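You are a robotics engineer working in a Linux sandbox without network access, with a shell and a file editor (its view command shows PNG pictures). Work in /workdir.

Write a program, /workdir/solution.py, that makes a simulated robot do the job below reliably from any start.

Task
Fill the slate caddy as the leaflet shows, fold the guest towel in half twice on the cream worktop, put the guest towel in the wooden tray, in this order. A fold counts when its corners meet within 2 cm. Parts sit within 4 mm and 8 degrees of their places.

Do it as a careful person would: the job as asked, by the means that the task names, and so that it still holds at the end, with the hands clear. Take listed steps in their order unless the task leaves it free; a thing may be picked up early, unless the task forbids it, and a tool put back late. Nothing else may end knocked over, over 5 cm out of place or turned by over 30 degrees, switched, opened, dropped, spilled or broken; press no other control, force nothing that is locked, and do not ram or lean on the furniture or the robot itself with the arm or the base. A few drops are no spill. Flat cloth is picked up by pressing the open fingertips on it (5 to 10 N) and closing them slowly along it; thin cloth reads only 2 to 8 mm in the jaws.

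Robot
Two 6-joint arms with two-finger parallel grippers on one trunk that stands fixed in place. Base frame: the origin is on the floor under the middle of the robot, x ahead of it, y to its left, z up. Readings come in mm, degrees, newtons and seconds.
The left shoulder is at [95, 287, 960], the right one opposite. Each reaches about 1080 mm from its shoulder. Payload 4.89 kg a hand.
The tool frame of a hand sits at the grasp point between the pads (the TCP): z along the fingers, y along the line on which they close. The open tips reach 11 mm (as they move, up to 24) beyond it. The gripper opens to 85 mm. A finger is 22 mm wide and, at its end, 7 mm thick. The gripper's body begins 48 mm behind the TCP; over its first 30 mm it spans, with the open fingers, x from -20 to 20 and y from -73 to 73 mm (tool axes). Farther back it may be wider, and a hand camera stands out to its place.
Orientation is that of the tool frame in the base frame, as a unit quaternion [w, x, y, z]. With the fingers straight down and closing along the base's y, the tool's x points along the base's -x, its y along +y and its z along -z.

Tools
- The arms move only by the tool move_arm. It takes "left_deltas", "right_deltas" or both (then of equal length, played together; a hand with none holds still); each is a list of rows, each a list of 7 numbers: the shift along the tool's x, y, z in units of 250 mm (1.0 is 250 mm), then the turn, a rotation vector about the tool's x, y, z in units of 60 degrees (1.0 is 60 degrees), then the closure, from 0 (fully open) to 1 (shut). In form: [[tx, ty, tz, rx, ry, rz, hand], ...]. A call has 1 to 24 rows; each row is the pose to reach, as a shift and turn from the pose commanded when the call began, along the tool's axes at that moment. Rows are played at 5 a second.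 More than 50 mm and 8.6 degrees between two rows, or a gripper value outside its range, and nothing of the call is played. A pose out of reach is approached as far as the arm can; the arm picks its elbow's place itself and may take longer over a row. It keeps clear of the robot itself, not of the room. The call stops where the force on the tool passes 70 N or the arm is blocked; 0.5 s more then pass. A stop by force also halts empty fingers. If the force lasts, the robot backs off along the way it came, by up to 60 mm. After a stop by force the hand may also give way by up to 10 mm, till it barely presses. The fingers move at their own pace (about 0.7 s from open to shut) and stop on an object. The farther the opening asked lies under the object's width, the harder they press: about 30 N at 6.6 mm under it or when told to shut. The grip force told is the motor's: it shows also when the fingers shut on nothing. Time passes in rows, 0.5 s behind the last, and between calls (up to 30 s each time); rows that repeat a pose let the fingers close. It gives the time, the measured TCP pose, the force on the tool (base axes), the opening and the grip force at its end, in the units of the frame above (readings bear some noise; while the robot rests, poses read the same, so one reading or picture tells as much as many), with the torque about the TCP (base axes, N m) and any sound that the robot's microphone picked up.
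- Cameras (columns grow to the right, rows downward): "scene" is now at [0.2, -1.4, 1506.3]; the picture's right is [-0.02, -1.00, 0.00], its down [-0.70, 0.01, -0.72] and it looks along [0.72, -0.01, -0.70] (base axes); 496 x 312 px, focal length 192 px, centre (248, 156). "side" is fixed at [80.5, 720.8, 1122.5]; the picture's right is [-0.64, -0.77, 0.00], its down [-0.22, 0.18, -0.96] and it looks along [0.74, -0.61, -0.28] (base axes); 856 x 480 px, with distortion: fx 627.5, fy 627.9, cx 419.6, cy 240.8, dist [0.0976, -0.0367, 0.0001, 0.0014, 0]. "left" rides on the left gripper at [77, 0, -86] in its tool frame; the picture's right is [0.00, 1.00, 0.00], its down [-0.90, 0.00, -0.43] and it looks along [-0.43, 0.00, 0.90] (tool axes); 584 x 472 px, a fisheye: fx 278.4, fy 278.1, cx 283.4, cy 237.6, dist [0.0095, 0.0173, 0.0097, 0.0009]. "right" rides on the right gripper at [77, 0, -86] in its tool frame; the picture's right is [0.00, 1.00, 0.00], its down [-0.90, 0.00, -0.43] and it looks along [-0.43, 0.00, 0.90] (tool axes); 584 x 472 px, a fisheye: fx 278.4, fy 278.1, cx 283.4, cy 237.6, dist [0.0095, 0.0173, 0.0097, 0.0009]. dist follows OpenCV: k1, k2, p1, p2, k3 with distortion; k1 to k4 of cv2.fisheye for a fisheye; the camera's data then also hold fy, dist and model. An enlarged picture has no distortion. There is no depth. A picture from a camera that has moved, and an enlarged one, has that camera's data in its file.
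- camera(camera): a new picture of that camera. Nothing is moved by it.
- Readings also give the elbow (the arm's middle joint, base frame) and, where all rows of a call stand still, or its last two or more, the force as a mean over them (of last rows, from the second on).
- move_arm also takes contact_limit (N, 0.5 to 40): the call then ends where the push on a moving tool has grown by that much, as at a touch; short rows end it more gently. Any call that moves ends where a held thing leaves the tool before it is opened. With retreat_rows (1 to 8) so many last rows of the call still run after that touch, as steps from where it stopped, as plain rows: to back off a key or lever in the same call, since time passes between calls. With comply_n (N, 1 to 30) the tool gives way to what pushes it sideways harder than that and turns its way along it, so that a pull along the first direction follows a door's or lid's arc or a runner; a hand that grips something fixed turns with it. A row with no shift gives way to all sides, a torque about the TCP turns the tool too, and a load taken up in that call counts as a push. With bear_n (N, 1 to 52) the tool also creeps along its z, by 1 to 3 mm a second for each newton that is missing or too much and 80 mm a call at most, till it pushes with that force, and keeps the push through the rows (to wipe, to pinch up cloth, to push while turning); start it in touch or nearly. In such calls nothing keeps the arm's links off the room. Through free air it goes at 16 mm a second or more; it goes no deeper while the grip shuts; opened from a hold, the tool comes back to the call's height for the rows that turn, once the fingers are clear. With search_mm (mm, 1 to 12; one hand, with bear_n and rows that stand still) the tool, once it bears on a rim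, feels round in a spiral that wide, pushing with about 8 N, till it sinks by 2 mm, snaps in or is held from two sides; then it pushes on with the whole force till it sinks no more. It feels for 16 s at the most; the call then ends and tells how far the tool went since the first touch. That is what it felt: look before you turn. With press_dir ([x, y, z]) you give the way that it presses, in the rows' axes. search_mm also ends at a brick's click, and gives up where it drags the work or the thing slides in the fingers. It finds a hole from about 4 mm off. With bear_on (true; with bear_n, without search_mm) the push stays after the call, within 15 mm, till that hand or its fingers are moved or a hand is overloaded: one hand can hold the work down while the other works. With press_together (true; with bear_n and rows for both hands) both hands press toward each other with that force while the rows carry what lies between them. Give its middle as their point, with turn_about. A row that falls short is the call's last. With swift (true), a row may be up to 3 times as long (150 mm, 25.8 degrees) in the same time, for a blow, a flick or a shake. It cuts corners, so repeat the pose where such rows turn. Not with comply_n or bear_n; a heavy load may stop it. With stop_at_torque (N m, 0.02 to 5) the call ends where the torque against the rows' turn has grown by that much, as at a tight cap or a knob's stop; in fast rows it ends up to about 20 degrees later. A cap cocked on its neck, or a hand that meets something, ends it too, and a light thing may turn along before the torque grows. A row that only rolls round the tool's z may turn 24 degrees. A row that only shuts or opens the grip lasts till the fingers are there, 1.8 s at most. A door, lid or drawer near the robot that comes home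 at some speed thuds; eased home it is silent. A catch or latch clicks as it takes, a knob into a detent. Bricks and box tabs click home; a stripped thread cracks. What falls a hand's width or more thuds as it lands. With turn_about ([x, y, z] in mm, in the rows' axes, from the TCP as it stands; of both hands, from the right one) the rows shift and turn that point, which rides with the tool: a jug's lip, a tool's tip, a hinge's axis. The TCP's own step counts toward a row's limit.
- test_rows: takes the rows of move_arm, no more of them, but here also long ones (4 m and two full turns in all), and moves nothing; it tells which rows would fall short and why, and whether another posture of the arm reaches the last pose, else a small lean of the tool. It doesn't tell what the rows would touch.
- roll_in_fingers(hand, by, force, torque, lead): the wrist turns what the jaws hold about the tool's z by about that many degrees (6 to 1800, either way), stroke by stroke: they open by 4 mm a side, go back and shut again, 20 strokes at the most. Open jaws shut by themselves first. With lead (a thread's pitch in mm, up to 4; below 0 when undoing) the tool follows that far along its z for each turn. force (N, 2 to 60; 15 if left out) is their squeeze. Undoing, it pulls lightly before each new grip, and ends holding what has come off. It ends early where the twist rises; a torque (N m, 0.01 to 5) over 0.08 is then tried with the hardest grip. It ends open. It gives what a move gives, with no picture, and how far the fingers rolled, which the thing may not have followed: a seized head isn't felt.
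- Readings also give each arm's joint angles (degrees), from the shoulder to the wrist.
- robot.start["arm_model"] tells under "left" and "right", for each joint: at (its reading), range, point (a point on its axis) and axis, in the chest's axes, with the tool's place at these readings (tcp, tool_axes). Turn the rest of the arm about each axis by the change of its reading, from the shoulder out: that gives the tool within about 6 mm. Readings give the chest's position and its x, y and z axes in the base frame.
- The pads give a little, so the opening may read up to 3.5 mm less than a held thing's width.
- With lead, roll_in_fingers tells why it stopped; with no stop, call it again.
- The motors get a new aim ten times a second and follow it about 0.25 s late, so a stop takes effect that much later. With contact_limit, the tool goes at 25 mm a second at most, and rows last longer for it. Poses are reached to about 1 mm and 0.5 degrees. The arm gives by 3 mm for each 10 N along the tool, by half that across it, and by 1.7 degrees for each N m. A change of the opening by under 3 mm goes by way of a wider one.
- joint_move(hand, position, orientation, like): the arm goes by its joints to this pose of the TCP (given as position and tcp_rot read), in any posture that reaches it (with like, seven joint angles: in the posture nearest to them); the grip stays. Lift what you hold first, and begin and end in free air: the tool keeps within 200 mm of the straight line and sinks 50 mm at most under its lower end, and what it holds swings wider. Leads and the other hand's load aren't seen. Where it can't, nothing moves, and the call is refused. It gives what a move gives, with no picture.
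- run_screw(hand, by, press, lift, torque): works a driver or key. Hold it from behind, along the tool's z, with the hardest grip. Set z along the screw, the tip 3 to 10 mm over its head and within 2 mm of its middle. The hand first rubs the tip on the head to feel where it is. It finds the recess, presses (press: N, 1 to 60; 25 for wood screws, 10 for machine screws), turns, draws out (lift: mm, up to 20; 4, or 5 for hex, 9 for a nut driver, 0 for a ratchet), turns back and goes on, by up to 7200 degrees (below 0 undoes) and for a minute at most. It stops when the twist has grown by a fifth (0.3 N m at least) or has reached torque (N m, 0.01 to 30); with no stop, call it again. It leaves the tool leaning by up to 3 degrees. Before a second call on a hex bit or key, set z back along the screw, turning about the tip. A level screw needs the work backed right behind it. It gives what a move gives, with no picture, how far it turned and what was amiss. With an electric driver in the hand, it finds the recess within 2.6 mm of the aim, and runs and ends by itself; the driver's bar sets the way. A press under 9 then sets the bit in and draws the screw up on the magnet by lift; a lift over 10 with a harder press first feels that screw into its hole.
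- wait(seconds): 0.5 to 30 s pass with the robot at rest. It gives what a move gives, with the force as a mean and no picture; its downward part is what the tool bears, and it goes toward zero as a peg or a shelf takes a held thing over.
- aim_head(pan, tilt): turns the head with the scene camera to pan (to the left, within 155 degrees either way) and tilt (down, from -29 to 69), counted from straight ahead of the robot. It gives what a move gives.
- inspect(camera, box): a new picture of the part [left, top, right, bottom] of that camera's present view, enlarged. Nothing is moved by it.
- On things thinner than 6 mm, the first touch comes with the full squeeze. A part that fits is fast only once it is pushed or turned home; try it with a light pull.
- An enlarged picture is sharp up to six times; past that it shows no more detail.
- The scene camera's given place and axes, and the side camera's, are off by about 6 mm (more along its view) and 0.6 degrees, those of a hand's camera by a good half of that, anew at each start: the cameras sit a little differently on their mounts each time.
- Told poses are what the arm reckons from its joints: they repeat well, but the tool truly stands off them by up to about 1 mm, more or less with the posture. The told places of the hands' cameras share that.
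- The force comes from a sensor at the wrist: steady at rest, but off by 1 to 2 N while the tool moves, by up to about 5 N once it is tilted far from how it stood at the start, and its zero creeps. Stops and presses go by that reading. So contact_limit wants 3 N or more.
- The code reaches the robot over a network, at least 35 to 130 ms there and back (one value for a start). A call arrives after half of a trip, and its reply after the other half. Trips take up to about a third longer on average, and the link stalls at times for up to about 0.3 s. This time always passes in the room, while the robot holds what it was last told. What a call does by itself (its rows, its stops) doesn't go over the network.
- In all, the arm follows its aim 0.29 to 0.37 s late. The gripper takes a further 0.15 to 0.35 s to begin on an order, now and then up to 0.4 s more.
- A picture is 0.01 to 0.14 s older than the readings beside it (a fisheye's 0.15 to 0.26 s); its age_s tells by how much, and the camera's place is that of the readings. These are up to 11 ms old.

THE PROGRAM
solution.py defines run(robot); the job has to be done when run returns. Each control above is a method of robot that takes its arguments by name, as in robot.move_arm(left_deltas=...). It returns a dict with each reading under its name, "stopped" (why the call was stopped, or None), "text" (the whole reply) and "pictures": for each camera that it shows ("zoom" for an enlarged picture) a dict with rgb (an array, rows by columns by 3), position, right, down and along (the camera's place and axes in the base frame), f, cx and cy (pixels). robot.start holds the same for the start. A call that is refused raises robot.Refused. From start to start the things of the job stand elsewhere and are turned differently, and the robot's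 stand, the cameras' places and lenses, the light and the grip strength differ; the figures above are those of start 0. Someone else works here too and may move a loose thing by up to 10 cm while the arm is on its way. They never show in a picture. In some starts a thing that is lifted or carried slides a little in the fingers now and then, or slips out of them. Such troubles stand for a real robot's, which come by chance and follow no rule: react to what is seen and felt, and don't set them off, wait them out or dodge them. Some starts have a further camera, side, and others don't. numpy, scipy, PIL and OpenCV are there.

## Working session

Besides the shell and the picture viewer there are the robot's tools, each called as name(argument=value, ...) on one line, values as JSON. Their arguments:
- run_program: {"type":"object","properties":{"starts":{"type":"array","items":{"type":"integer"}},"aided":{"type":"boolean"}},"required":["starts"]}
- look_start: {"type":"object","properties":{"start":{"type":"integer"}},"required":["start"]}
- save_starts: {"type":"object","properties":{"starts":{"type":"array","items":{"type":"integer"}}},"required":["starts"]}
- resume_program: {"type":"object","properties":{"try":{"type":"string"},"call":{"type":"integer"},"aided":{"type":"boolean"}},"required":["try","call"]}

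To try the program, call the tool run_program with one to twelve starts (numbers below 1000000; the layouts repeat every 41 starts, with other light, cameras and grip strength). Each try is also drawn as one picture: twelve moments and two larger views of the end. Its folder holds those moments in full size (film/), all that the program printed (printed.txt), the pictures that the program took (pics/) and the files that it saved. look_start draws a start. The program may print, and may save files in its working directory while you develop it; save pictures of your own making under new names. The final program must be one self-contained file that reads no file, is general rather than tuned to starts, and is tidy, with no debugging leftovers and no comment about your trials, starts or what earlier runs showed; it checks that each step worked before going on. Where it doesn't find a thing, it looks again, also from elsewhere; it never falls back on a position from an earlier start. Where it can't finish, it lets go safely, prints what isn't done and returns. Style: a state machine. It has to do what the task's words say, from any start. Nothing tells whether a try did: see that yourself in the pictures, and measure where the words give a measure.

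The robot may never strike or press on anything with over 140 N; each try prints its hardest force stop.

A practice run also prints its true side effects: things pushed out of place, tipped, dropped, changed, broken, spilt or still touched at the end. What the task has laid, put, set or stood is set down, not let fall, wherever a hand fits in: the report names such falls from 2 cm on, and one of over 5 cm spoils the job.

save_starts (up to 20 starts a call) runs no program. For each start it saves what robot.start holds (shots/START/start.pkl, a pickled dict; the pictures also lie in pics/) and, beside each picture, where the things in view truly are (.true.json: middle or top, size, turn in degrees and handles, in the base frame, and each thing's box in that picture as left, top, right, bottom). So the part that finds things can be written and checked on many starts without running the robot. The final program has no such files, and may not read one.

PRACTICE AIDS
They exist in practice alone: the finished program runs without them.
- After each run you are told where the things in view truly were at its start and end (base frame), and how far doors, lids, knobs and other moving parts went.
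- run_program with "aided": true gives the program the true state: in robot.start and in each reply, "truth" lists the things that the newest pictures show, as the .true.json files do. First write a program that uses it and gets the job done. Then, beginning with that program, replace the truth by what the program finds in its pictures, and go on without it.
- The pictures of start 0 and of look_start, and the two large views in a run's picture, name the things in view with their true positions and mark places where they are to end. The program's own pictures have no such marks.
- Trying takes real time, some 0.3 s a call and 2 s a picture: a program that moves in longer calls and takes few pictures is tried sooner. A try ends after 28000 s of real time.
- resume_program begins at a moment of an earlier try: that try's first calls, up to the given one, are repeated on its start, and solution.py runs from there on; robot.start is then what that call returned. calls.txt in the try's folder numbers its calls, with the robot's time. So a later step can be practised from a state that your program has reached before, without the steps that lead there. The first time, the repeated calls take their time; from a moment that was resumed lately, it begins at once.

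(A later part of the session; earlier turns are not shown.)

```bash
cd /workdir && cat dev/a_base.py dev/b_view.py
```

```text
from collections import Counter
from copy import copy
from functools import cached_property
from itertools import permutations

import cv2
import numpy as np
from scipy import ndimage
from scipy.optimize import least_squares
from scipy.spatial.distance import cdist
from scipy.spatial.transform import Rotation

HANDS = ("left", "right")
UP = np.array([0.0, 0.0, 1.0])


class Trouble(Exception):
    """A step did not work."""


def unit(v):
    v = np.asarray(v, float)
    return v / max(np.linalg.norm(v), 1e-9)


def dist(a, b):
    return float(np.linalg.norm(np.asarray(a, float) - np.asarray(b, float)))


def heading(degrees):
    return np.array([np.cos(np.radians(degrees)), np.sin(np.radians(degrees))])


def bearing(v):
    return float(np.degrees(np.arctan2(v[1], v[0])))


def wrap(angle, period=360.0):
    return (angle + period / 2) % period - period / 2


def across(v):
    return np.array([-v[1], v[0]])


def at(xy, z):
    return np.array([xy[0], xy[1], z], float)


def turn(rotvec_degrees):
    return Rotation.from_rotvec(np.asarray(rotvec_degrees, float), degrees=True).as_matrix()


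def spin(degrees):
    c, s = heading(degrees)
    return np.array([[c, -s, 0], [s, c, 0], [0, 0, 1.0]])


# ----------------------------------------------------------------------------
# Poses and kinematics
# ----------------------------------------------------------------------------

FINGERS_DOWN = np.diag([-1.0, 1.0, -1.0])
ARM_BASE = {"left": np.array([60.0, 420.0, 960.0]), "right": np.array([60.0, -420.0, 960.0])}
INWARD = {"left": -1.0, "right": 1.0}
UPPER_ARM, FOREARM, WRIST_SIDE, WRIST_OUT, WRIST_TO_TCP = 425.0, 392.1, 133.3, 99.7, 242.0
CAMERA_ON_HAND = np.array([77.0, 0.0, -86.0])
FULL_OPENING = 85.0


class Pose:
    """A place of the TCP with the fingers' direction and opening.

    The fingers point down and are turned by yaw (at 0 they close along y and the hand's
    camera looks ahead); then they lean toward the level vector lean by its length in degrees.
    """

    def __init__(self, p, yaw=0.0, lean=(0.0, 0.0), gap=FULL_OPENING):
        self.p = np.array(p, float)
        self.yaw = float(yaw)
        self.lean = np.array(lean, float)
        self.gap = float(gap)

    @classmethod
    def from_matrix(cls, p, matrix, gap=FULL_OPENING):
        z = matrix[:, 2]
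        lean = unit(z[:2]) * np.degrees(np.arccos(np.clip(-z[2], -1, 1)))
        level = turn([lean[1], -lean[0], 0]).T @ matrix
        return cls(p, bearing(-level[:, 0]), lean, gap)

    @property
    def R(self):
        return turn([self.lean[1], -self.lean[0], 0]) @ spin(self.yaw) @ FINGERS_DOWN

    def but(self, **changes):
        values = dict(p=self.p, yaw=self.yaw, lean=self.lean, gap=self.gap)
        values.update(changes)
        return Pose(**values)

    def moved(self, shift):
        return self.but(p=self.p + shift)

    def lifted(self, z):
        return self.but(p=at(self.p, z))

    def toward(self, other, t):
        return Pose(self.p + (other.p - self.p) * t, self.yaw + (other.yaw - self.yaw) * t,
                    self.lean + (other.lean - self.lean) * t, self.gap + (other.gap - self.gap) * t)


def outward(hand, p):
    """The direction, in degrees, in which the arm lies when its hand is over p."""
    d = np.asarray(p)[:2] - ARM_BASE[hand][:2]
    side = np.arcsin(min(1.0, WRIST_SIDE / np.linalg.norm(d)))
    return bearing(d) - INWARD[hand] * np.degrees(side)


def unwound(hand, p, yaw, period=360.0):
    """The equivalent yaw that twists the wrist least."""
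    middle = outward(hand, p)
    return middle + wrap(yaw - middle, period)


def posture(hand, pose, spare=8.0):
    """The arm's joints in the base frame (elbow and three at the wrist), or None out of reach."""
    R, base = pose.R, ARM_BASE[hand]
    z = R[:, 2]
    wrist3 = pose.p - WRIST_TO_TCP * z
    if dist(wrist3[:2], base[:2]) < 2 * WRIST_SIDE:
        return None
    u = at(heading(outward(hand, wrist3)), 0)
    n = at(across(u), 0)
    if abs(z @ n) > 0.94:
        return None
    axis = unit(np.cross(z, n))
    wrist2 = wrist3 - WRIST_OUT * axis
    wrist1 = wrist2 - INWARD[hand] * WRIST_SIDE * n
    r, h = (wrist1 - base) @ u, wrist1[2] - base[2]
    span = np.hypot(r, h)
    if not 200 < span < UPPER_ARM + FOREARM - spare:
        return None
    roll = np.degrees(np.arctan2(np.cross(axis, -R[:, 0]) @ z, -axis @ R[:, 0]))
    if abs(roll) > 168 or abs(pose.yaw - outward(hand, wrist3) + roll) > 90:
        return None
    rise = np.arctan2(h, r) + np.arccos((span ** 2 + UPPER_ARM ** 2 - FOREARM ** 2) / (2 * span * UPPER_ARM))
    elbow = base + UPPER_ARM * (np.cos(rise) * u + np.sin(rise) * UP)
    forearm = np.degrees(np.arctan2((wrist1 - elbow) @ u, (wrist1 - elbow)[2])) % 360
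    if forearm + np.degrees(np.arctan2(axis[2], axis @ u)) > 269:
        return None
    return elbow, wrist1, wrist2, wrist3


def reachable(hand, *poses, spare=8.0):
    return all(posture(hand, pose, spare) is not None for pose in poses)


def within_reach(hand, pose, spare=10.0):
    """The pose, leant outward as little as it takes to reach it."""
    out = heading(outward(hand, pose.p))
    for tilt in range(0, 62, 2):
        leant = pose.but(lean=pose.lean + out * tilt)
        if reachable(hand, leant, spare=spare):
            return leant
    raise Trouble(f"the {hand} hand does not reach {pose.p.round()}")


def limbs(hand, pose):
    """Balls (middles and radii) that cover the hand, the wrist and the forearm."""
    joints = posture(hand, pose, spare=0.0)
    if joints is None:
        return None
    elbow, wrist1, wrist2, wrist3 = joints
    x, y, z = pose.R.T
    half = pose.gap / 2 + 6
    rods = [(pose.p + 12 * z + side * half * y, pose.p - 45 * z + side * half * y, 13) for side in (-1, 1)]
    rods += [(pose.p - 70 * z - 52 * y, pose.p - 70 * z + 52 * y, 22),
             (pose.p - 105 * z, wrist3 - 20 * z, 45),
             (pose.p - 115 * z, pose.p + pose.R @ CAMERA_ON_HAND, 22),
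             (wrist3, wrist2 + 20 * unit(wrist2 - wrist3), 48),
             (wrist2, wrist1 + 20 * unit(wrist1 - wrist2), 48),
             (wrist1, elbow, 48)]
    middles = np.concatenate([np.linspace(a, b, 10) for a, b, _ in rods])
    return middles, np.repeat([radius for _, _, radius in rods], 10)


def clearance(left, right):
    """The room between the two arms at these poses; negative if they meet or do not reach."""
    a, b = limbs("left", left), limbs("right", right)
    if a is None or b is None:
        return -100.0
    return float((np.linalg.norm(a[0][:, None] - b[0][None], axis=2) - a[1][:, None] - b[1][None]).min())


def tip_length(gap):
    """How far the fingertips stand out beyond the TCP at this opening."""
    return float(np.interp(gap, [0, 20, 35, 51, 68, 85], [24.3, 23.9, 22.8, 20.5, 16.7, 11.0]))


# ----------------------------------------------------------------------------
# Moving
# ----------------------------------------------------------------------------

class Arms:
    """Turns poses in the base frame into the robot's rows and keeps its latest readings."""

    def __init__(self, robot):
        self.robot = robot
        self.readings = robot.start
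        self.aim = {}
        for hand in HANDS:
            squeezing = self.readings[hand + "_finger_force"] > 3
            self.aim[hand] = self.measured(hand).but(gap=0 if squeezing else min(self.width(hand), FULL_OPENING))

    def measured(self, hand):
        w, x, y, z = self.readings[hand + "_tcp_rot"]
        pose = Pose.from_matrix(self.readings[hand + "_position"], Rotation.from_quat([x, y, z, w]).as_matrix())
        return pose.but(yaw=unwound(hand, pose.p, pose.yaw), gap=self.width(hand))

    def width(self, hand):
        return self.readings[hand + "_grip_width"]

    def force(self, hand):
        return np.array(self.readings[hand + "_force"])

    def wait(self, seconds):
        self.readings = self.robot.wait(seconds=seconds)

    def is_off(self, hand):
        pose, aim = self.measured(hand), self.aim[hand]
        return dist(pose.p, aim.p) > 15 or Rotation.from_matrix(pose.R.T @ aim.R).magnitude() > 0.1

    def resync(self, hand):
        """Takes the measured pose as the one from which the next rows count."""
        pose, old = self.measured(hand), self.aim[hand]
        self.aim[hand] = pose.but(yaw=old.yaw + wrap(pose.yaw - old.yaw), gap=old.gap)

    def play(self, rows, **options):
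        """Plays lists of poses, one pose a row. Returns why it was stopped, or None."""
        count = max(len(poses) for poses in rows.values())
        rows = {hand: poses + poses[-1:] * (count - len(poses)) for hand, poses in rows.items()}
        for first in range(0, count, 24):
            deltas = {}
            for hand, poses in rows.items():
                origin, back = self.aim[hand].p, self.aim[hand].R.T
                deltas[hand + "_deltas"] = [
                    [*(back @ (pose.p - origin) / 250).tolist(),
                     *(Rotation.from_matrix(back @ pose.R).as_rotvec(degrees=True) / 60).tolist(),
                     float(np.clip(1 - pose.gap / FULL_OPENING, 0, 1))] for pose in poses[first:first + 24]]
            self.readings = self.robot.move_arm(**deltas, **options)
            stopped = self.readings["stopped"]
            yielding = "bear_n" in options
            short = False
            for hand, poses in rows.items():
                self.aim[hand] = poses[first:first + 24][-1]
                short |= self.is_off(hand) and not (stopped or yielding)
                self.resync(hand)
            if short:
                raise Trouble("an arm fell short of its pose")
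            if stopped:
                return stopped
        return None

    def move(self, goals, step=46.0, rows=1, hold=0, **options):
        """Moves hands together along straight legs; goals holds a pose or a list of poses for each hand."""
        legs = {hand: [self.aim[hand]] + (way if isinstance(way, list) else [way]) for hand, way in goals.items()}
        count = max(len(way) for way in legs.values())
        legs = {hand: way + way[-1:] * (count - len(way)) for hand, way in legs.items()}
        played = {hand: [] for hand in legs}
        for k in range(1, count):
            n = rows
            for way in legs.values():
                a, b = way[k - 1], way[k]
                angle = np.hypot(b.yaw - a.yaw, dist(a.lean, b.lean))
                n = max(n, int(np.ceil(dist(a.p, b.p) / step)), int(np.ceil(angle / 7.5)))
            for hand, way in legs.items():
                played[hand] += [way[k - 1].toward(way[k], j / n) for j in range(1, n + 1)]
        return self.play({hand: poses + poses[-1:] * hold for hand, poses in played.items()}, **options)


# ----------------------------------------------------------------------------
# Cameras
# ----------------------------------------------------------------------------
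TABLE_Z = 740.0
WORK_AREA = np.array([[540.0, -640.0], [1250.0, 820.0]])

# Each colour as log(red / green) and log(blue / green), less those of the worktop.
TINTS = {"dental kit": (-0.53, -0.33), "soap": (0.0, -0.03), "shower gel": (-0.95, 0.03),
         "lotion": (0.35, 0.12), "conditioner": (0.26, 0.62), "shampoo": (0.2, -0.95),
         "caddy": (-0.08, 0.13), "leaflet": (-0.08, 0.13), "tray": (0.37, -0.34),
         "towel": (-0.35, 0.33), "worktop": (0.0, 0.0)}


class Camera:
    """What is learnt of a camera: how it is shifted and turned on its mount, and the worktop's colour in it."""

    def __init__(self):
        self.error = np.zeros(6)
        self.white = None


class View:
    """A picture with its camera, the arms as screens before it, and the area (two corners) where things can be."""

    def __init__(self, camera, picture, screens=(), area=WORK_AREA):
        self.camera, self.screens, self.area = camera, list(screens), area
        self.rgb = picture["rgb"]
        self.told_origin = np.array(picture["position"], float)
        along = unit(picture["along"])
        right = unit(np.cross(picture["down"], along))
        self.told_axes = np.column_stack([right, np.cross(along, right), along])
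        self.focal = np.array([picture["f"], picture.get("fy", picture["f"])])
        self.middle = np.array([picture["cx"], picture["cy"]]) - 0.5
        self.fisheye = np.array(picture["dist"][:4]) if picture.get("model") == "fisheye" else None
        self.size = np.array(self.rgb.shape[1::-1])
        self.smooth = cv2.GaussianBlur(self.rgb.astype(np.float32), (0, 0), 0.7)
        if camera.white is None:
            camera.white = self.worktop_colour()

    def worktop_colour(self):
        """The commonest colour among the lighter ones on the worktop."""
        pixels = self.project(np.mgrid[660:950:8, -500:550:8, TABLE_Z:TABLE_Z + 1].reshape(3, -1).T)
        colours = self.sample(pixels[self.shows(pixels)]) + 4
        green = np.percentile(colours[:, 1], 60)
        colours = colours[colours[:, 1] > 0.8 * green]
        return np.median(colours / colours[:, 1:2], axis=0) * green - 4

    @property
    def origin(self):
        return self.told_origin + self.told_axes @ self.camera.error[:3]

    @property
    def axes(self):
        return self.told_axes @ turn(self.camera.error[3:])

    def bent(self, angle):
        return angle * (1 + sum(k * angle ** (2 * i + 2) for i, k in enumerate(self.fisheye)))

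    def project(self, points):
        v = (np.asarray(points, float) - self.origin) @ self.axes
        if self.fisheye is None:
            flat = v[..., :2] / np.maximum(v[..., 2:], 1.0)
        else:
            off = np.linalg.norm(v[..., :2], axis=-1, keepdims=True) + 1e-9
            flat = v[..., :2] / off * self.bent(np.arctan2(off, v[..., 2:]))
        return flat * self.focal + self.middle

    def rays(self, pixels):
        flat = (np.asarray(pixels, float) - self.middle) / self.focal
        off = np.linalg.norm(flat, axis=-1, keepdims=True) + 1e-9
        if self.fisheye is None:
            angle = np.arctan(off)
        else:
            angles = np.linspace(0, 1.6, 400)
            angle = np.interp(off, self.bent(angles), angles)
        return np.concatenate([flat / off * np.sin(angle), np.cos(angle)], axis=-1) @ self.axes.T

    def on_level(self, pixels, z):
        """Where these pixels lie if they are at the height z."""
        rays = self.rays(pixels)
        return self.origin + rays * (z - self.origin[2]) / np.minimum(rays[..., 2:], -1e-3)

    def shows(self, pixels, margin=3.0):
        inside = np.all((pixels > margin) & (pixels < self.size - 1 - margin), axis=-1)
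        if self.fisheye is not None:
            inside &= np.linalg.norm((pixels - self.middle) / self.focal, axis=-1) < 1.05
        return inside

    def sample(self, pixels, image=None):
        image = self.smooth if image is None else image
        flat = np.asarray(pixels, np.float32).reshape(-1, 2)
        padded = np.resize(flat, (-(-len(flat) // 512) or 1, 512, 2))
        values = cv2.remap(image, padded, None, cv2.INTER_LINEAR, borderMode=cv2.BORDER_REPLICATE)
        return values.reshape(-1, *image.shape[2:])[:len(flat)].reshape(*np.shape(pixels)[:-1], *image.shape[2:])

    def grain(self, p):
        """The size of a pixel at this place, in mm."""
        return dist(p, self.origin) / self.focal[0]

    @cached_property
    def tints(self):
        """Each pixel's two tints, and the log of its brightness against the worktop's."""
        logs = np.log((cv2.GaussianBlur(self.smooth, (0, 0), 0.7) + 4) / (self.camera.white + 4))
        return np.dstack([logs[..., 0] - logs[..., 1], logs[..., 2] - logs[..., 1], logs.mean(axis=2)])

    def coloured(self, name):
        """The pixels that have this thing's colour."""
        tint, light = np.array(TINTS[name]), self.tints[..., 2]
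        strength = np.linalg.norm(tint)
        if name == "worktop":
            return np.all(np.abs(self.tints[..., :2]) < (0.035, 0.05), axis=2) & (light > -0.4)
        if name == "soap":
            return np.all(np.abs(self.tints[..., :2] - tint) < (0.07, 0.09), axis=2) & (light > -1.0)
        along, aside = self.tints[..., :2] @ unit(tint), np.abs(self.tints[..., :2] @ across(unit(tint)))
        if strength < 0.2:
            return (along > 0.04) & (along < 0.24) & (aside < 0.08) & (light < -0.3)
        return (along > min(0.55 * strength, 0.25)) & (aside < 0.02 + 0.25 * along) & (light > -2.0)

    def past_arms(self, overhang):
        """The pixels that look past the arms at the area where things can be, or so far before its front."""
        pixels = np.mgrid[2:self.size[1]:4, 2:self.size[0]:4][::-1].transpose(1, 2, 0)
        spots = self.on_level(pixels, TABLE_Z + 5)
        low, high = self.area[0] - (overhang, 0), self.area[1]
        mask = self.shows(pixels) & np.all((spots[..., :2] > low) & (spots[..., :2] < high), axis=2)
        for screen in self.screens:
            mask[mask] = ~screen.hides(self.origin, spots[mask])
        return cv2.resize(mask.astype(np.uint8), tuple(self.size), interpolation=cv2.INTER_NEAREST) > 0

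    @cached_property
    def work_area(self):
        return self.past_arms(0.0)

    @cached_property
    def edge_field(self):
        """The sharp edges as vectors of twice their angle, nearly 1 long where they stand out of the grain."""
        logs = np.log(self.smooth + 25)
        logs -= cv2.GaussianBlur(logs, (0, 0), 3.5)
        gx, gy = (cv2.Sobel(logs, cv2.CV_32F, *order) / 8 for order in ((1, 0), (0, 1)))
        field = np.dstack([(gx * gx - gy * gy).mean(axis=2), (2 * gx * gy).mean(axis=2)])
        field = cv2.GaussianBlur(field, (0, 0), 0.8)
        power = np.linalg.norm(field, axis=2, keepdims=True)
        return (field / (power + 10 * np.percentile(power[self.rgb.min(axis=2) > 30], 35) + 1e-6)).astype(np.float32)
```

```bash
cd /workdir && cat dev/h_cloth.py dev/h_spread.py dev/r_towel.py dev/x_log.py
```

```text
# ----------------------------------------------------------------------------
# Seeing the towel
# ----------------------------------------------------------------------------

TOWEL_LENGTH, TOWEL_WIDTH = 405.0, 272.0
LEVEL = np.eye(3)[:2]


def cloth_pixels(view):
    """The pixels that show the towel; bluish grey counts only beside its full colour."""
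    tinted = view.coloured("towel")
    core = tinted & (view.tints[..., :2] @ unit(TINTS["towel"]) > 0.37)
    return grown(tinted & grown(grown(core, -1), 3), 1)


def straight_line(points):
    """The middle and the direction, from first to last, of a line through these points, and their scatter about it."""
    middle = points.mean(axis=0)
    _, spreads, axes = np.linalg.svd(points - middle, full_matrices=False)
    return middle, axes[0] * np.sign(axes[0] @ (points[-1] - points[0])), spreads[1] / np.sqrt(len(points))


class Corner:
    """A point of an outline with the two edges that leave it, and how far each runs straight."""

    def __init__(self, p, edges, lengths):
        self.p, self.edges, self.lengths = p, np.array(edges), np.array(lengths)

    @property
    def angle(self):
        return np.degrees(np.arccos(np.clip(self.edges[0] @ self.edges[1], -1, 1)))

    @property
    def inward(self):
        return unit(self.edges.sum(axis=0))


class Outline:
    """The outline of the largest patch of a mask, as it falls on a plane; it has a point for each mm."""

    def __init__(self, view, mask, origin, axes):
        self.eye, self.origin, self.axes = view.origin, np.array(origin, float), np.array(axes)
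        contours, _ = cv2.findContours(mask.astype(np.uint8), cv2.RETR_EXTERNAL, cv2.CHAIN_APPROX_NONE)
        pixels = max(contours, key=cv2.contourArea, default=np.zeros((1, 1, 2)))[:, 0].astype(float)
        if len(pixels) < 100:
            raise Trouble("the towel is not in view")
        rays, normal = view.rays(ndimage.gaussian_filter1d(pixels, 1.0, axis=0, mode="wrap")), np.cross(*self.axes)
        depths = np.clip((self.origin - self.eye) @ normal / (rays @ normal), 50, 2000)
        flat = (self.eye + rays * depths[:, None] - self.origin) @ self.axes.T
        self.area = cv2.contourArea(flat.astype(np.float32), oriented=True)
        flat, self.area = flat[::1 if self.area > 0 else -1], abs(self.area)
        lengths = np.cumsum(np.linalg.norm(flat - np.roll(flat, 1, axis=0), axis=1))
        self.flat = np.column_stack([np.interp(np.arange(lengths[-1]), lengths, values, period=lengths[-1])
                                     for values in flat.T])
        self.points = self.origin + self.flat @ self.axes
        self.clear = view.shows(view.project(self.points), 5.0) & ~hidden(view, self.points, None, ())

    def run(self, index, first, last):
        """The indices from first to last, counted along the outline from this index."""
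        return (index + np.arange(first, last, np.sign(last - first))) % len(self.flat)

    def tips(self, scale, widest):
        """The indices at which the outline, taken at this scale, is pointed, with an angle under widest."""
        ahead, behind = (np.roll(self.flat, shift, axis=0) - self.flat for shift in (-scale, scale))
        angles = np.degrees(np.arctan2(behind[:, 1], behind[:, 0]) - np.arctan2(ahead[:, 1], ahead[:, 0])) % 360
        sharpest = ndimage.minimum_filter1d(angles, 2 * scale + 1, mode="wrap")
        return [index for index in np.flatnonzero((angles == sharpest) & (angles < widest)) if self.clear[index]]

    def tip(self, index, scale):
        """The outline's point at this index with the chords that leave it."""
        ends = self.points[(index + np.array([scale, -scale])) % len(self.flat)]
        return Corner(self.points[index], [unit(end - self.points[index]) for end in ends], (scale, scale))

    def corner(self, index, longest):
        """Where the straight stretches on both sides of a tip meet."""
        lines = []
        for way in (1, -1):
            for length in range(longest, 10, -4):
                run = self.run(index, 3 * way, length * way)
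                middle, edge, scatter = straight_line(self.flat[run])
                if scatter < 0.6 and self.clear[run].all():
                    break
            lines.append((middle, edge, length))
        middles, edges, lengths = map(np.array, zip(*lines))
        steps = np.linalg.lstsq(edges.T * (1, -1), middles[1] - middles[0], rcond=None)[0]
        p = middles[0] + steps[0] * edges[0]
        p = p if dist(p, self.flat[index]) < 6 else self.flat[index]
        return Corner(self.origin + p @ self.axes, edges @ self.axes, lengths)

    def corner_near(self, xy, reach):
        """The square corner that is nearest to this place, or None."""
        corners = [self.corner(index, 44) for index in self.tips(20, 125)]
        return min((corner for corner in corners if dist(corner.p[:2], xy) < reach),
                   key=lambda corner: dist(corner.p[:2], xy), default=None)


def lying_outline(view, z):
    return Outline(view, cloth_pixels(view) & view.past_arms(80.0), UP * z, LEVEL)


def hanging_outline(view, top, facing=None):
    """The outline on an upright plane through top, which faces the camera unless another way is given."""
    facing = unit((top - view.origin)[:2]) if facing is None else facing
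    mask = cloth_pixels(view)
    labels, _ = ndimage.label(mask)
    pixels = view.project(top + np.mgrid[-40:41:10, -40:41:10, -300:-100:10].reshape(3, -1).T)
    seen = view.sample(pixels[view.shows(pixels)].round(), labels.astype(np.float32)).astype(int)
    return Outline(view, mask & (labels == np.bincount(seen[seen > 0], minlength=1).argmax()), top,
                   [at(across(facing), 0), UP])


class Flap:
    """A corner that stands out from the hanging towel: its place p and the direction of its lower edge."""

    def __init__(self, eyes, corners):
        rays = [unit(corner.p - eye) for eye, corner in zip(eyes, corners)]
        steps = np.linalg.lstsq(np.column_stack([rays[0], -rays[1]]), eyes[1] - eyes[0], rcond=None)[0]
        ends = [eye + step * ray for eye, step, ray in zip(eyes, steps, rays)]
        self.p, self.doubt = np.mean(ends, axis=0), dist(*ends)
        lower = [min(corner.edges, key=lambda edge: edge[2]) for corner in corners]
        edge = np.cross(*(np.cross(ray, edge) for ray, edge in zip(rays, lower)))
        self.edge = unit(edge * (edge @ lower[0]))


def side_corners(outline, top):
    """The sharp corners at the sides of the hanging towel, about as far below its top as its short edge is long."""
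    corners = []
    for index in outline.tips(12, 135):
        corner = outline.corner(index, 28)
        low, high = np.argsort(corner.edges[:, 2])
        if (150 < top[2] - corner.p[2] < 310 and corner.angle < 122 and corner.edges[high, 2] > 0.6
                and -0.8 < corner.edges[low, 2] < 0.4 and corner.lengths[low] > 12):
            corners.append(corner)
    return corners


# ----------------------------------------------------------------------------
# States: picking the towel up and spreading it between the hands
# ----------------------------------------------------------------------------

HANG_Z, SPREAD_Z = 1255.0, 1190.0
OTHER = {"left": "right", "right": "left"}


class Spreading(Filling):
    """One hand lets the towel hang from a corner, and the other takes the next corner along the short edge.

    A corner that was pinched from the worktop lies rolled in the fingers, so it is let go and taken anew in the air.
    """

    holder, flap, ears = "right", None, None
    pinched, was_folded, failed_pinches, hand_overs = True, False, (), 0

    @property
    def front(self):
        return self.worktop.front

    @property
    def free_strip(self):
        """The right and the left bound of the bare worktop between the tray and the caddy."""
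        corners = np.array([(-0.5, -0.5, 0), (-0.5, 0.5, 0), (0.5, -0.5, 0), (0.5, 0.5, 0)])
        return (self.tray.world(corners * self.tray.size)[:, 1].max(),
                self.caddy.world(corners * self.caddy.size)[:, 1].min())

    @property
    def fold_y(self):
        right, left = self.free_strip
        return min(right + TOWEL_WIDTH / 2 + 45, (right + left) / 2)

    def has_cloth(self, *hands):
        return all(self.arms.aim[hand].gap == 0 and self.arms.width(hand) > 1.2 for hand in hands)

    def move(self, goals, **options):
        stopped = self.arms.move(goals, **options)
        if stopped:
            raise Trouble(stopped)

    def set_gap(self, gap, *hands):
        self.arms.move({hand: self.arms.aim[hand].but(gap=gap) for hand in hands})

    def pinch(self, hand, pose, press, rows):
        """Presses the open fingers on the cloth under the pose and shuts them along it."""
        arms = self.arms
        arms.move({hand: pose.lifted(TABLE_Z + 8)}, contact_limit=4)
        arms.move({hand: arms.aim[hand].but(gap=0)}, rows=rows, bear_n=press,
                  press_dir=(arms.aim[hand].R.T @ -UP).tolist())
        S.st('pinch') #dev

    def pinch_pose(self, tip):
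        """The hand and its pose over a tip: it closes across a heap's tip, but across one edge of a folded towel."""
        if self.was_folded:
            along, inward = sorted(tip.edges, key=lambda edge: abs(edge[1]))
            p, closing, gap = tip.p + 32 * along + 9 * inward, across(along), 30
        else:
            p, closing, gap = tip.p + 14 * tip.inward, across(tip.inward), 50
        hand = "right" if dist(p[:2], ARM_BASE["right"][:2]) < 50 + dist(p[:2], ARM_BASE["left"][:2]) else "left"
        pose = Pose(at(p, TABLE_Z + 10), unwound(hand, p, bearing(closing) - 90, 180), gap=gap)
        return hand, within_reach(hand, pose).lifted(800)

    def pick_towel(self):
        """Pinches the towel at the free tip that is nearest to the right arm."""
        self.park()
        view = self.eyes.worktop()
        outline = lying_outline(view, TABLE_Z + 10)
        S.keep('heap',view); S.tw('heap') #dev
        tips = [outline.tip(index, 30) for index in outline.tips(30, 135)]
        tips = [tip for tip in tips if tip.p[0] > self.front - 30 and room_for(self.pinch_pose(tip)[1], self.things()) > 3]
        if not tips:
            raise Trouble("the towel has no tip that can be pinched")
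        tip = min(tips, key=lambda tip: dist(tip.p[:2], ARM_BASE["right"][:2]) + 2 * tip.angle
                  + 500 * sum(dist(tip.p, spot) < 40 for spot in self.failed_pinches))
        hand, pose = self.pinch_pose(tip)
        self.travel({hand: within_reach(hand, pose.lifted(880))})
        view = self.eyes.hand(hand)
        outline = lying_outline(view, TABLE_Z + 10)
        S.keep('heap close',view) #dev
        close = min((outline.tip(index, 30) for index in outline.tips(30, 150)),
                    key=lambda other: dist(other.p, tip.p), default=None)
        note('tip',tip.p,tip.angle,close and (close.p,close.angle),'nearest true',min(dist(c[:2],(close or tip).p[:2]) for c in S.own())) #dev
        self.failed_pinches += (tip.p,)
        if close is None or dist(close.p, tip.p) > 35 or self.pinch_pose(close)[0] != hand:
            return self.pick_towel
        pose = self.pinch_pose(close)[1]
        pose = pose.but(yaw=self.arms.aim[hand].yaw + wrap(pose.yaw - self.arms.aim[hand].yaw, 180))
        self.move({hand: [pose.lifted(850), pose]})
        self.pinch(hand, pose, 7, 3)
        self.move({hand: self.arms.aim[hand].moved(UP * 40)}, step=20)
        if not self.has_cloth(hand):
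            self.set_gap(50, hand)
            return self.pick_towel
        self.holder, self.pinched, self.was_folded, self.failed_pinches, self.hand_overs = hand, True, False, (), 0
        return self.raise_towel

    def hanging_pose(self, hand, yaw):
        right, left = self.free_strip
        p = np.array([self.front + 70, min(left - 90, 0 if hand == "left" else max(right + 60, -150)), HANG_Z])
        return within_reach(hand, Pose(p, outward(hand, p), gap=0)).but(yaw=yaw)

    def raise_towel(self):
        hand, now = self.holder, self.arms.aim[self.holder]
        top = self.hanging_pose(hand, now.yaw)
        middle = within_reach(hand, now.toward(top, 0.5).lifted(1030))
        self.move({hand: [middle, top.but(yaw=outward(hand, top.p) + np.copysign(100, now.yaw))]}, step=35)
        return self.seek_flap

    def watching_pose(self, z):
        """The free hand's pose from which its camera looks level at the hanging towel."""
        way = 20 * INWARD[OTHER[self.holder]]
        return Pose(at(self.arms.aim[self.holder].p[:2] - 190 * heading(way), z), way, 76 * heading(way))

    def sight_flap(self):
        """Looks at the hanging towel from two heights. Returns the corner next to the held one if it stands out."""
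        free, top = OTHER[self.holder], self.arms.aim[self.holder].p
        heights = sorted((HANG_Z - 150, HANG_Z - 290), key=lambda z: abs(z - self.arms.aim[free].p[2]))
        eyes, corners = [], []
        for z in heights:
            if dist(self.arms.aim[free].p, self.watching_pose(z).p) > 5:
                self.move({free: self.watching_pose(z)}, hold=2)
            view = self.eyes.hand(free)
            eyes.append(view.origin)
            corners.append(side_corners(hanging_outline(view, top), top))
            S.keep('hang',view); S.nb(self,view,corners[-1]) #dev
            if not corners[-1]:
                return None
        flaps = [Flap(eyes, (a, b)) for a in corners[0] for b in corners[1]]
        for f in flaps: note('   flap',f.p-top,'d',dist(f.p,top),'doubt',f.doubt,'dir',bearing(f.edge),'slope',np.degrees(np.arcsin(f.edge[2])),'err',S.near(f.p)) #dev
        return max((flap for flap in flaps if flap.doubt < 14 and top[2] - flap.p[2] > 180 and dist(flap.p, top) < 275),
                   key=lambda flap: flap.p[2], default=None)

    def flap_pose(self, flap):
        """The free hand's pose with its fingers round the flap, and the angle by which the flap is turned from them."""
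        free, choices = OTHER[self.holder], []
        for way in np.arange(0, 106, 5) * INWARD[free]:
            pose = Pose(flap.p + 12 * UP, way, 66 * heading(way), gap=46)
            pose = pose.moved(-2 * pose.R[:, 2])
            if reachable(free, pose, pose.moved(-90 * pose.R[:, 2])):
                choices.append((pose, wrap(bearing(flap.edge) - way)))
        return min(choices, key=lambda choice: abs(choice[1]), default=(None, 180.0))

    def turn_towel(self, yaw):
        """Turns the holding hand to this yaw, if its wrist allows it, and lets the towel come to rest."""
        hand, now = self.holder, self.arms.aim[self.holder]
        pose = self.hanging_pose(hand, unwound(hand, now.p, yaw))
        if not reachable(hand, pose):
            return False
        self.move({hand: pose}, rows=int(abs(pose.yaw - now.yaw) / 6) + 2, hold=7)
        return True

    def seek_flap(self):
        """Turns the towel step by step till the next corner stands out toward the free hand."""
        hand, free = self.holder, OTHER[self.holder]
        self.move({free: self.watching_pose(HANG_Z - 150)}, hold=2)
        first = self.arms.aim[hand].yaw
        step = np.copysign(28, outward(hand, self.arms.aim[hand].p) - first)
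        for yaw in first + step * np.arange(13):
            for _ in range(3):
                if not self.turn_towel(yaw):
                    break
                if not self.has_cloth(hand):
                    return self.drop_towel
                self.flap = self.sight_flap()
                if self.flap is None:
                    break
                off = self.flap_pose(self.flap)[1]
                if abs(off) < 15:
                    return self.take_flap
                yaw -= off + np.copysign(5, off)
        return self.drop_towel

    def take_flap(self):
        """Closes the free hand on the flap and brings both hands to one height, with the short edge slack between them."""
        free, axis = OTHER[self.holder], self.arms.aim[self.holder].p
        pose, now = self.flap_pose(self.flap)[0], self.arms.aim[free]
        before = pose.moved(-90 * pose.R[:, 2])
        detour = now.toward(before, 0.5)
        detour = detour.but(p=at(axis[:2] + 215 * unit((detour.p - axis)[:2]), detour.p[2]))
        self.move({free: [detour, before]})
        self.move({free: pose}, step=30)
        self.set_gap(0, free)
        S.snap(); note('TAKE way',pose.yaw,'w',self.arms.width(free),'corner in tool',S.near(self.arms.aim[free].p,self.arms.aim[free].R)) #dev
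        if not self.has_cloth(free):
            self.move({free: [pose, before, detour]})
            self.turn_towel(self.arms.aim[self.holder].yaw + 20)
            return self.seek_flap
        self.holder = free
        if self.pinched:
            return self.hand_over
        return self.stretch_towel

    def spread_pose(self, hand, p):
        """The pose at which the hand holds its corner with the towel hanging across the robot's view."""
        return within_reach(hand, Pose(p, 90 * INWARD[hand], gap=0))

    def hand_over(self):
        """Lets the towel hang from the newer grip; the older one lets its corner go where it will stand out."""
        new, old = self.holder, OTHER[self.holder]
        way = 80 * INWARD[old]
        top, now = self.hanging_pose(new, way + 180 * INWARD[new]), self.arms.aim[old]
        aside = at(-heading(way), 0)
        level = within_reach(old, now.but(p=top.p + 190 * aside - 65 * UP, lean=(0, 0), yaw=way))
        low = Pose(top.p + 110 * aside - 215 * UP, way, 62 * heading(way), gap=0)
        self.move({new: [top.lifted(SPREAD_Z), top], old: [level, low]}, step=25, hold=3)
        self.set_gap(46, old)
        self.move({old: low.but(gap=46).moved(-90 * low.R[:, 2])}, step=30)
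        self.pinched, self.hand_overs = False, self.hand_overs + 1
        S.snap(); S.tw('handed over') #dev
        return self.seek_flap if self.hand_overs < 4 else self.drop_towel

    def stretch_towel(self):
        """Draws the short edge taut, checks that the towel hangs flat, and measures how its corners lie in the fingers."""
        arms, x, y = self.arms, self.front + 60, self.fold_y
        self.move({hand: self.spread_pose(hand, [x, y - 95 * INWARD[hand], SPREAD_Z]) for hand in HANDS}, step=25, hold=3)
        for hand in HANDS:
            half = 115 if hand == "left" else 170
            if arms.move({hand: self.spread_pose(hand, [x, y - half * INWARD[hand], SPREAD_Z])}, contact_limit=3):
                break
        span = dist(arms.aim["left"].p, arms.aim["right"].p)
        S.st('stretched %.0f'%span) #dev
        if not self.has_cloth(*HANDS):
            return self.drop_towel
        if span < 225:
            return self.hand_over
        self.move({hand: self.spread_pose(hand, [x, y - (span / 2 - 3) * INWARD[hand], SPREAD_Z]) for hand in HANDS},
                  step=15, hold=5)
        top = np.array([x, y, SPREAD_Z])
        view = self.eyes.zoom(top - 150 * UP, 720)
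        S.keep('spread',view); S.tw('spread'); note('ears',[S.near(arms.aim[h].p) for h in HANDS]) #dev
        return self.lay_towel

    def drop_towel(self):
        """Lays the towel down, drawing it out so that its lowest corner stays free, and lets go."""
        arms = self.arms
        holding = [hand for hand in (self.holder, OTHER[self.holder]) if self.has_cloth(hand)]
        for hand in HANDS:
            if hand not in holding[:1]:
                self.set_gap(50, hand)
                self.move({hand: arms.aim[hand].moved(-70 * arms.aim[hand].R[:, 2] * (arms.aim[hand].p[2] < 1150))})
                self.park(hand)
        for hand in holding[:1]:
            right, left = self.free_strip
            spots = ((90, right + 110, 1230), (110, right + 130, 1150), (250, left - 110, 880), (170, left - 110, 790))
            self.move({hand: [within_reach(hand, Pose([self.front + x, y, z], outward(hand, (self.front + x, y)), gap=0))
                              for x, y, z in spots]}, step=25)
            self.set_gap(60, hand)
        return self.pick_towel

STOP='lay_towel'
def run(robot):
    global S
    S=Spy(robot); J=Spreading(S); S.job=J
    J.choose_part=J.pick_towel; J.read_leaflet=J.note_parts=lambda v:None
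    if not hasattr(J,STOP): setattr(J,STOP,None)
    state=J.survey
    for _ in range(26):
        if not state or state.__name__==STOP: break
        note('STATE',state.__name__)
        try: state=state()
        except Exception: note('EXC',traceback.format_exc()); break
    note('end',time.time()-S.t0)

import time, pickle, builtins, traceback
_LOG=open('log.txt','a')
def _f(v):
    if isinstance(v,(float,np.floating)): return f'{v:.2f}' if abs(v)<10 else f'{v:.1f}'
    if isinstance(v,(np.ndarray,list,tuple)): return '['+' '.join(_f(x) for x in v)+']'
    return str(v)
def note(*a): builtins.print(f"[{S.n} {S.r['t']:.0f}s]",*map(_f,a),file=_LOG,flush=True)
TN={'caddy':'slate caddy','tray':'wooden tray','soap':'guest soap'}
class Spy:
    def __init__(s,robot):
        s._r=robot; s.start=robot.start; s.Refused=robot.Refused; s.truth={}; s._note(robot.start); s.n=0; s.t0=time.time(); s.k=0; s.last=None
    def _note(s,r):
        for t in r.get('truth') or []: s.truth[t['name']]=t
        if 'left_position' in r: s.r=r
        return r
    def __getattr__(s,k):
        f=getattr(s._r,k)
        def g(**a):
            r=s._note(f(**a)); s.n+=1
            if r.get('stopped') and 'changed by as much' not in r['stopped']: note('  STOP',r['stopped'][:200])
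            if 'ound' in r.get('text','') and 'sound' in r: note('  SOUND',r.get('sound'))
            return r
        return g
    def err(s,t):
        T=s.truth.get(TN.get(t.name,t.name)) or s.truth.get('mini '+t.name)
        if t.p is None: return 'none'
        if not T: return '@'+_f(t.middle)+('' if t.standing else ' lying')
        return 'e'+_f(t.middle-T['centre']+[0,0,-0.5*(t.size[2]%2 and isinstance(t,Bottle))])+('' if isinstance(t,Bottle) else f" y{wrap(bearing(t.R[:,1])-T['yaw'],180):.1f}")+(f" TILT{T['tilt']}" if T['tilt'] else '')+('' if t.standing else ' lying')
    def keep(s,tag,v,yes=True):
        if not yes: return
        s.k+=1
        d={k:x for k,x in vars(v).items() if k in('rgb','told_origin','told_axes','focal','middle','fisheye','size','area')}
        pickle.dump(dict(tag=tag,view=d,error=v.camera.error,white=v.camera.white,screens=[(x.p,x.radii) for x in v.screens],truth=dict(s.truth),n=s.n,
            aim={h:vars(s.job.arms.measured(h)) for h in HANDS},things={t.name:(t.p,t.R) for t in s.job.things()}),open(f'v{s.k:03d}.pkl','wb'))
    def own(s): return np.array(s.truth['guest towel']['own_corners'])
    def st(s,tag=''):
        r=s.r; note(tag,*[f"{h[0]} {np.round(r[h+'_position']).astype(int).tolist()} F{r[h+'_force']} w{r[h+'_grip_width']}" for h in HANDS])
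    def tw(s,tag=''):
        t=s.truth['guest towel']; note('    towel',tag,np.array(t['own_corners']).astype(int).tolist(),'open',t['lies_open'],'top',t['top_z'])
    def snap(s): s.camera(camera='scene')
    def near(s,p,R=np.eye(3)):
        C=s.own(); k=np.argmin(np.linalg.norm(C-p,axis=1)); return f"c{k}"+_f(np.round((C[k]-p)@R).astype(int))
    def nb(s,J,view,corners):
        H=J.arms.aim[J.holder]; C=s.own(); k=np.argmin(np.linalg.norm(C-H.p,axis=1)); B=C[3-k]; d=B-H.p
        e=[np.linalg.norm(np.cross(unit(c.p-view.origin),B-view.origin)) for c in corners]
        note(f'  look yaw {H.yaw:.0f} holds c{k}@{dist(C[k],H.p):.0f} B r{np.hypot(*d[:2]):.0f} az{bearing(d):.0f} dz{d[2]:.0f}',*[f"{'B' if x<15 else 'x'}(e{x:.0f} d{H.p[2]-c.p[2]:.0f} a{c.angle:.0f} s{np.degrees(np.arcsin(c.edges[:,2].min())):.0f})" for x,c in zip(e,corners)])
```

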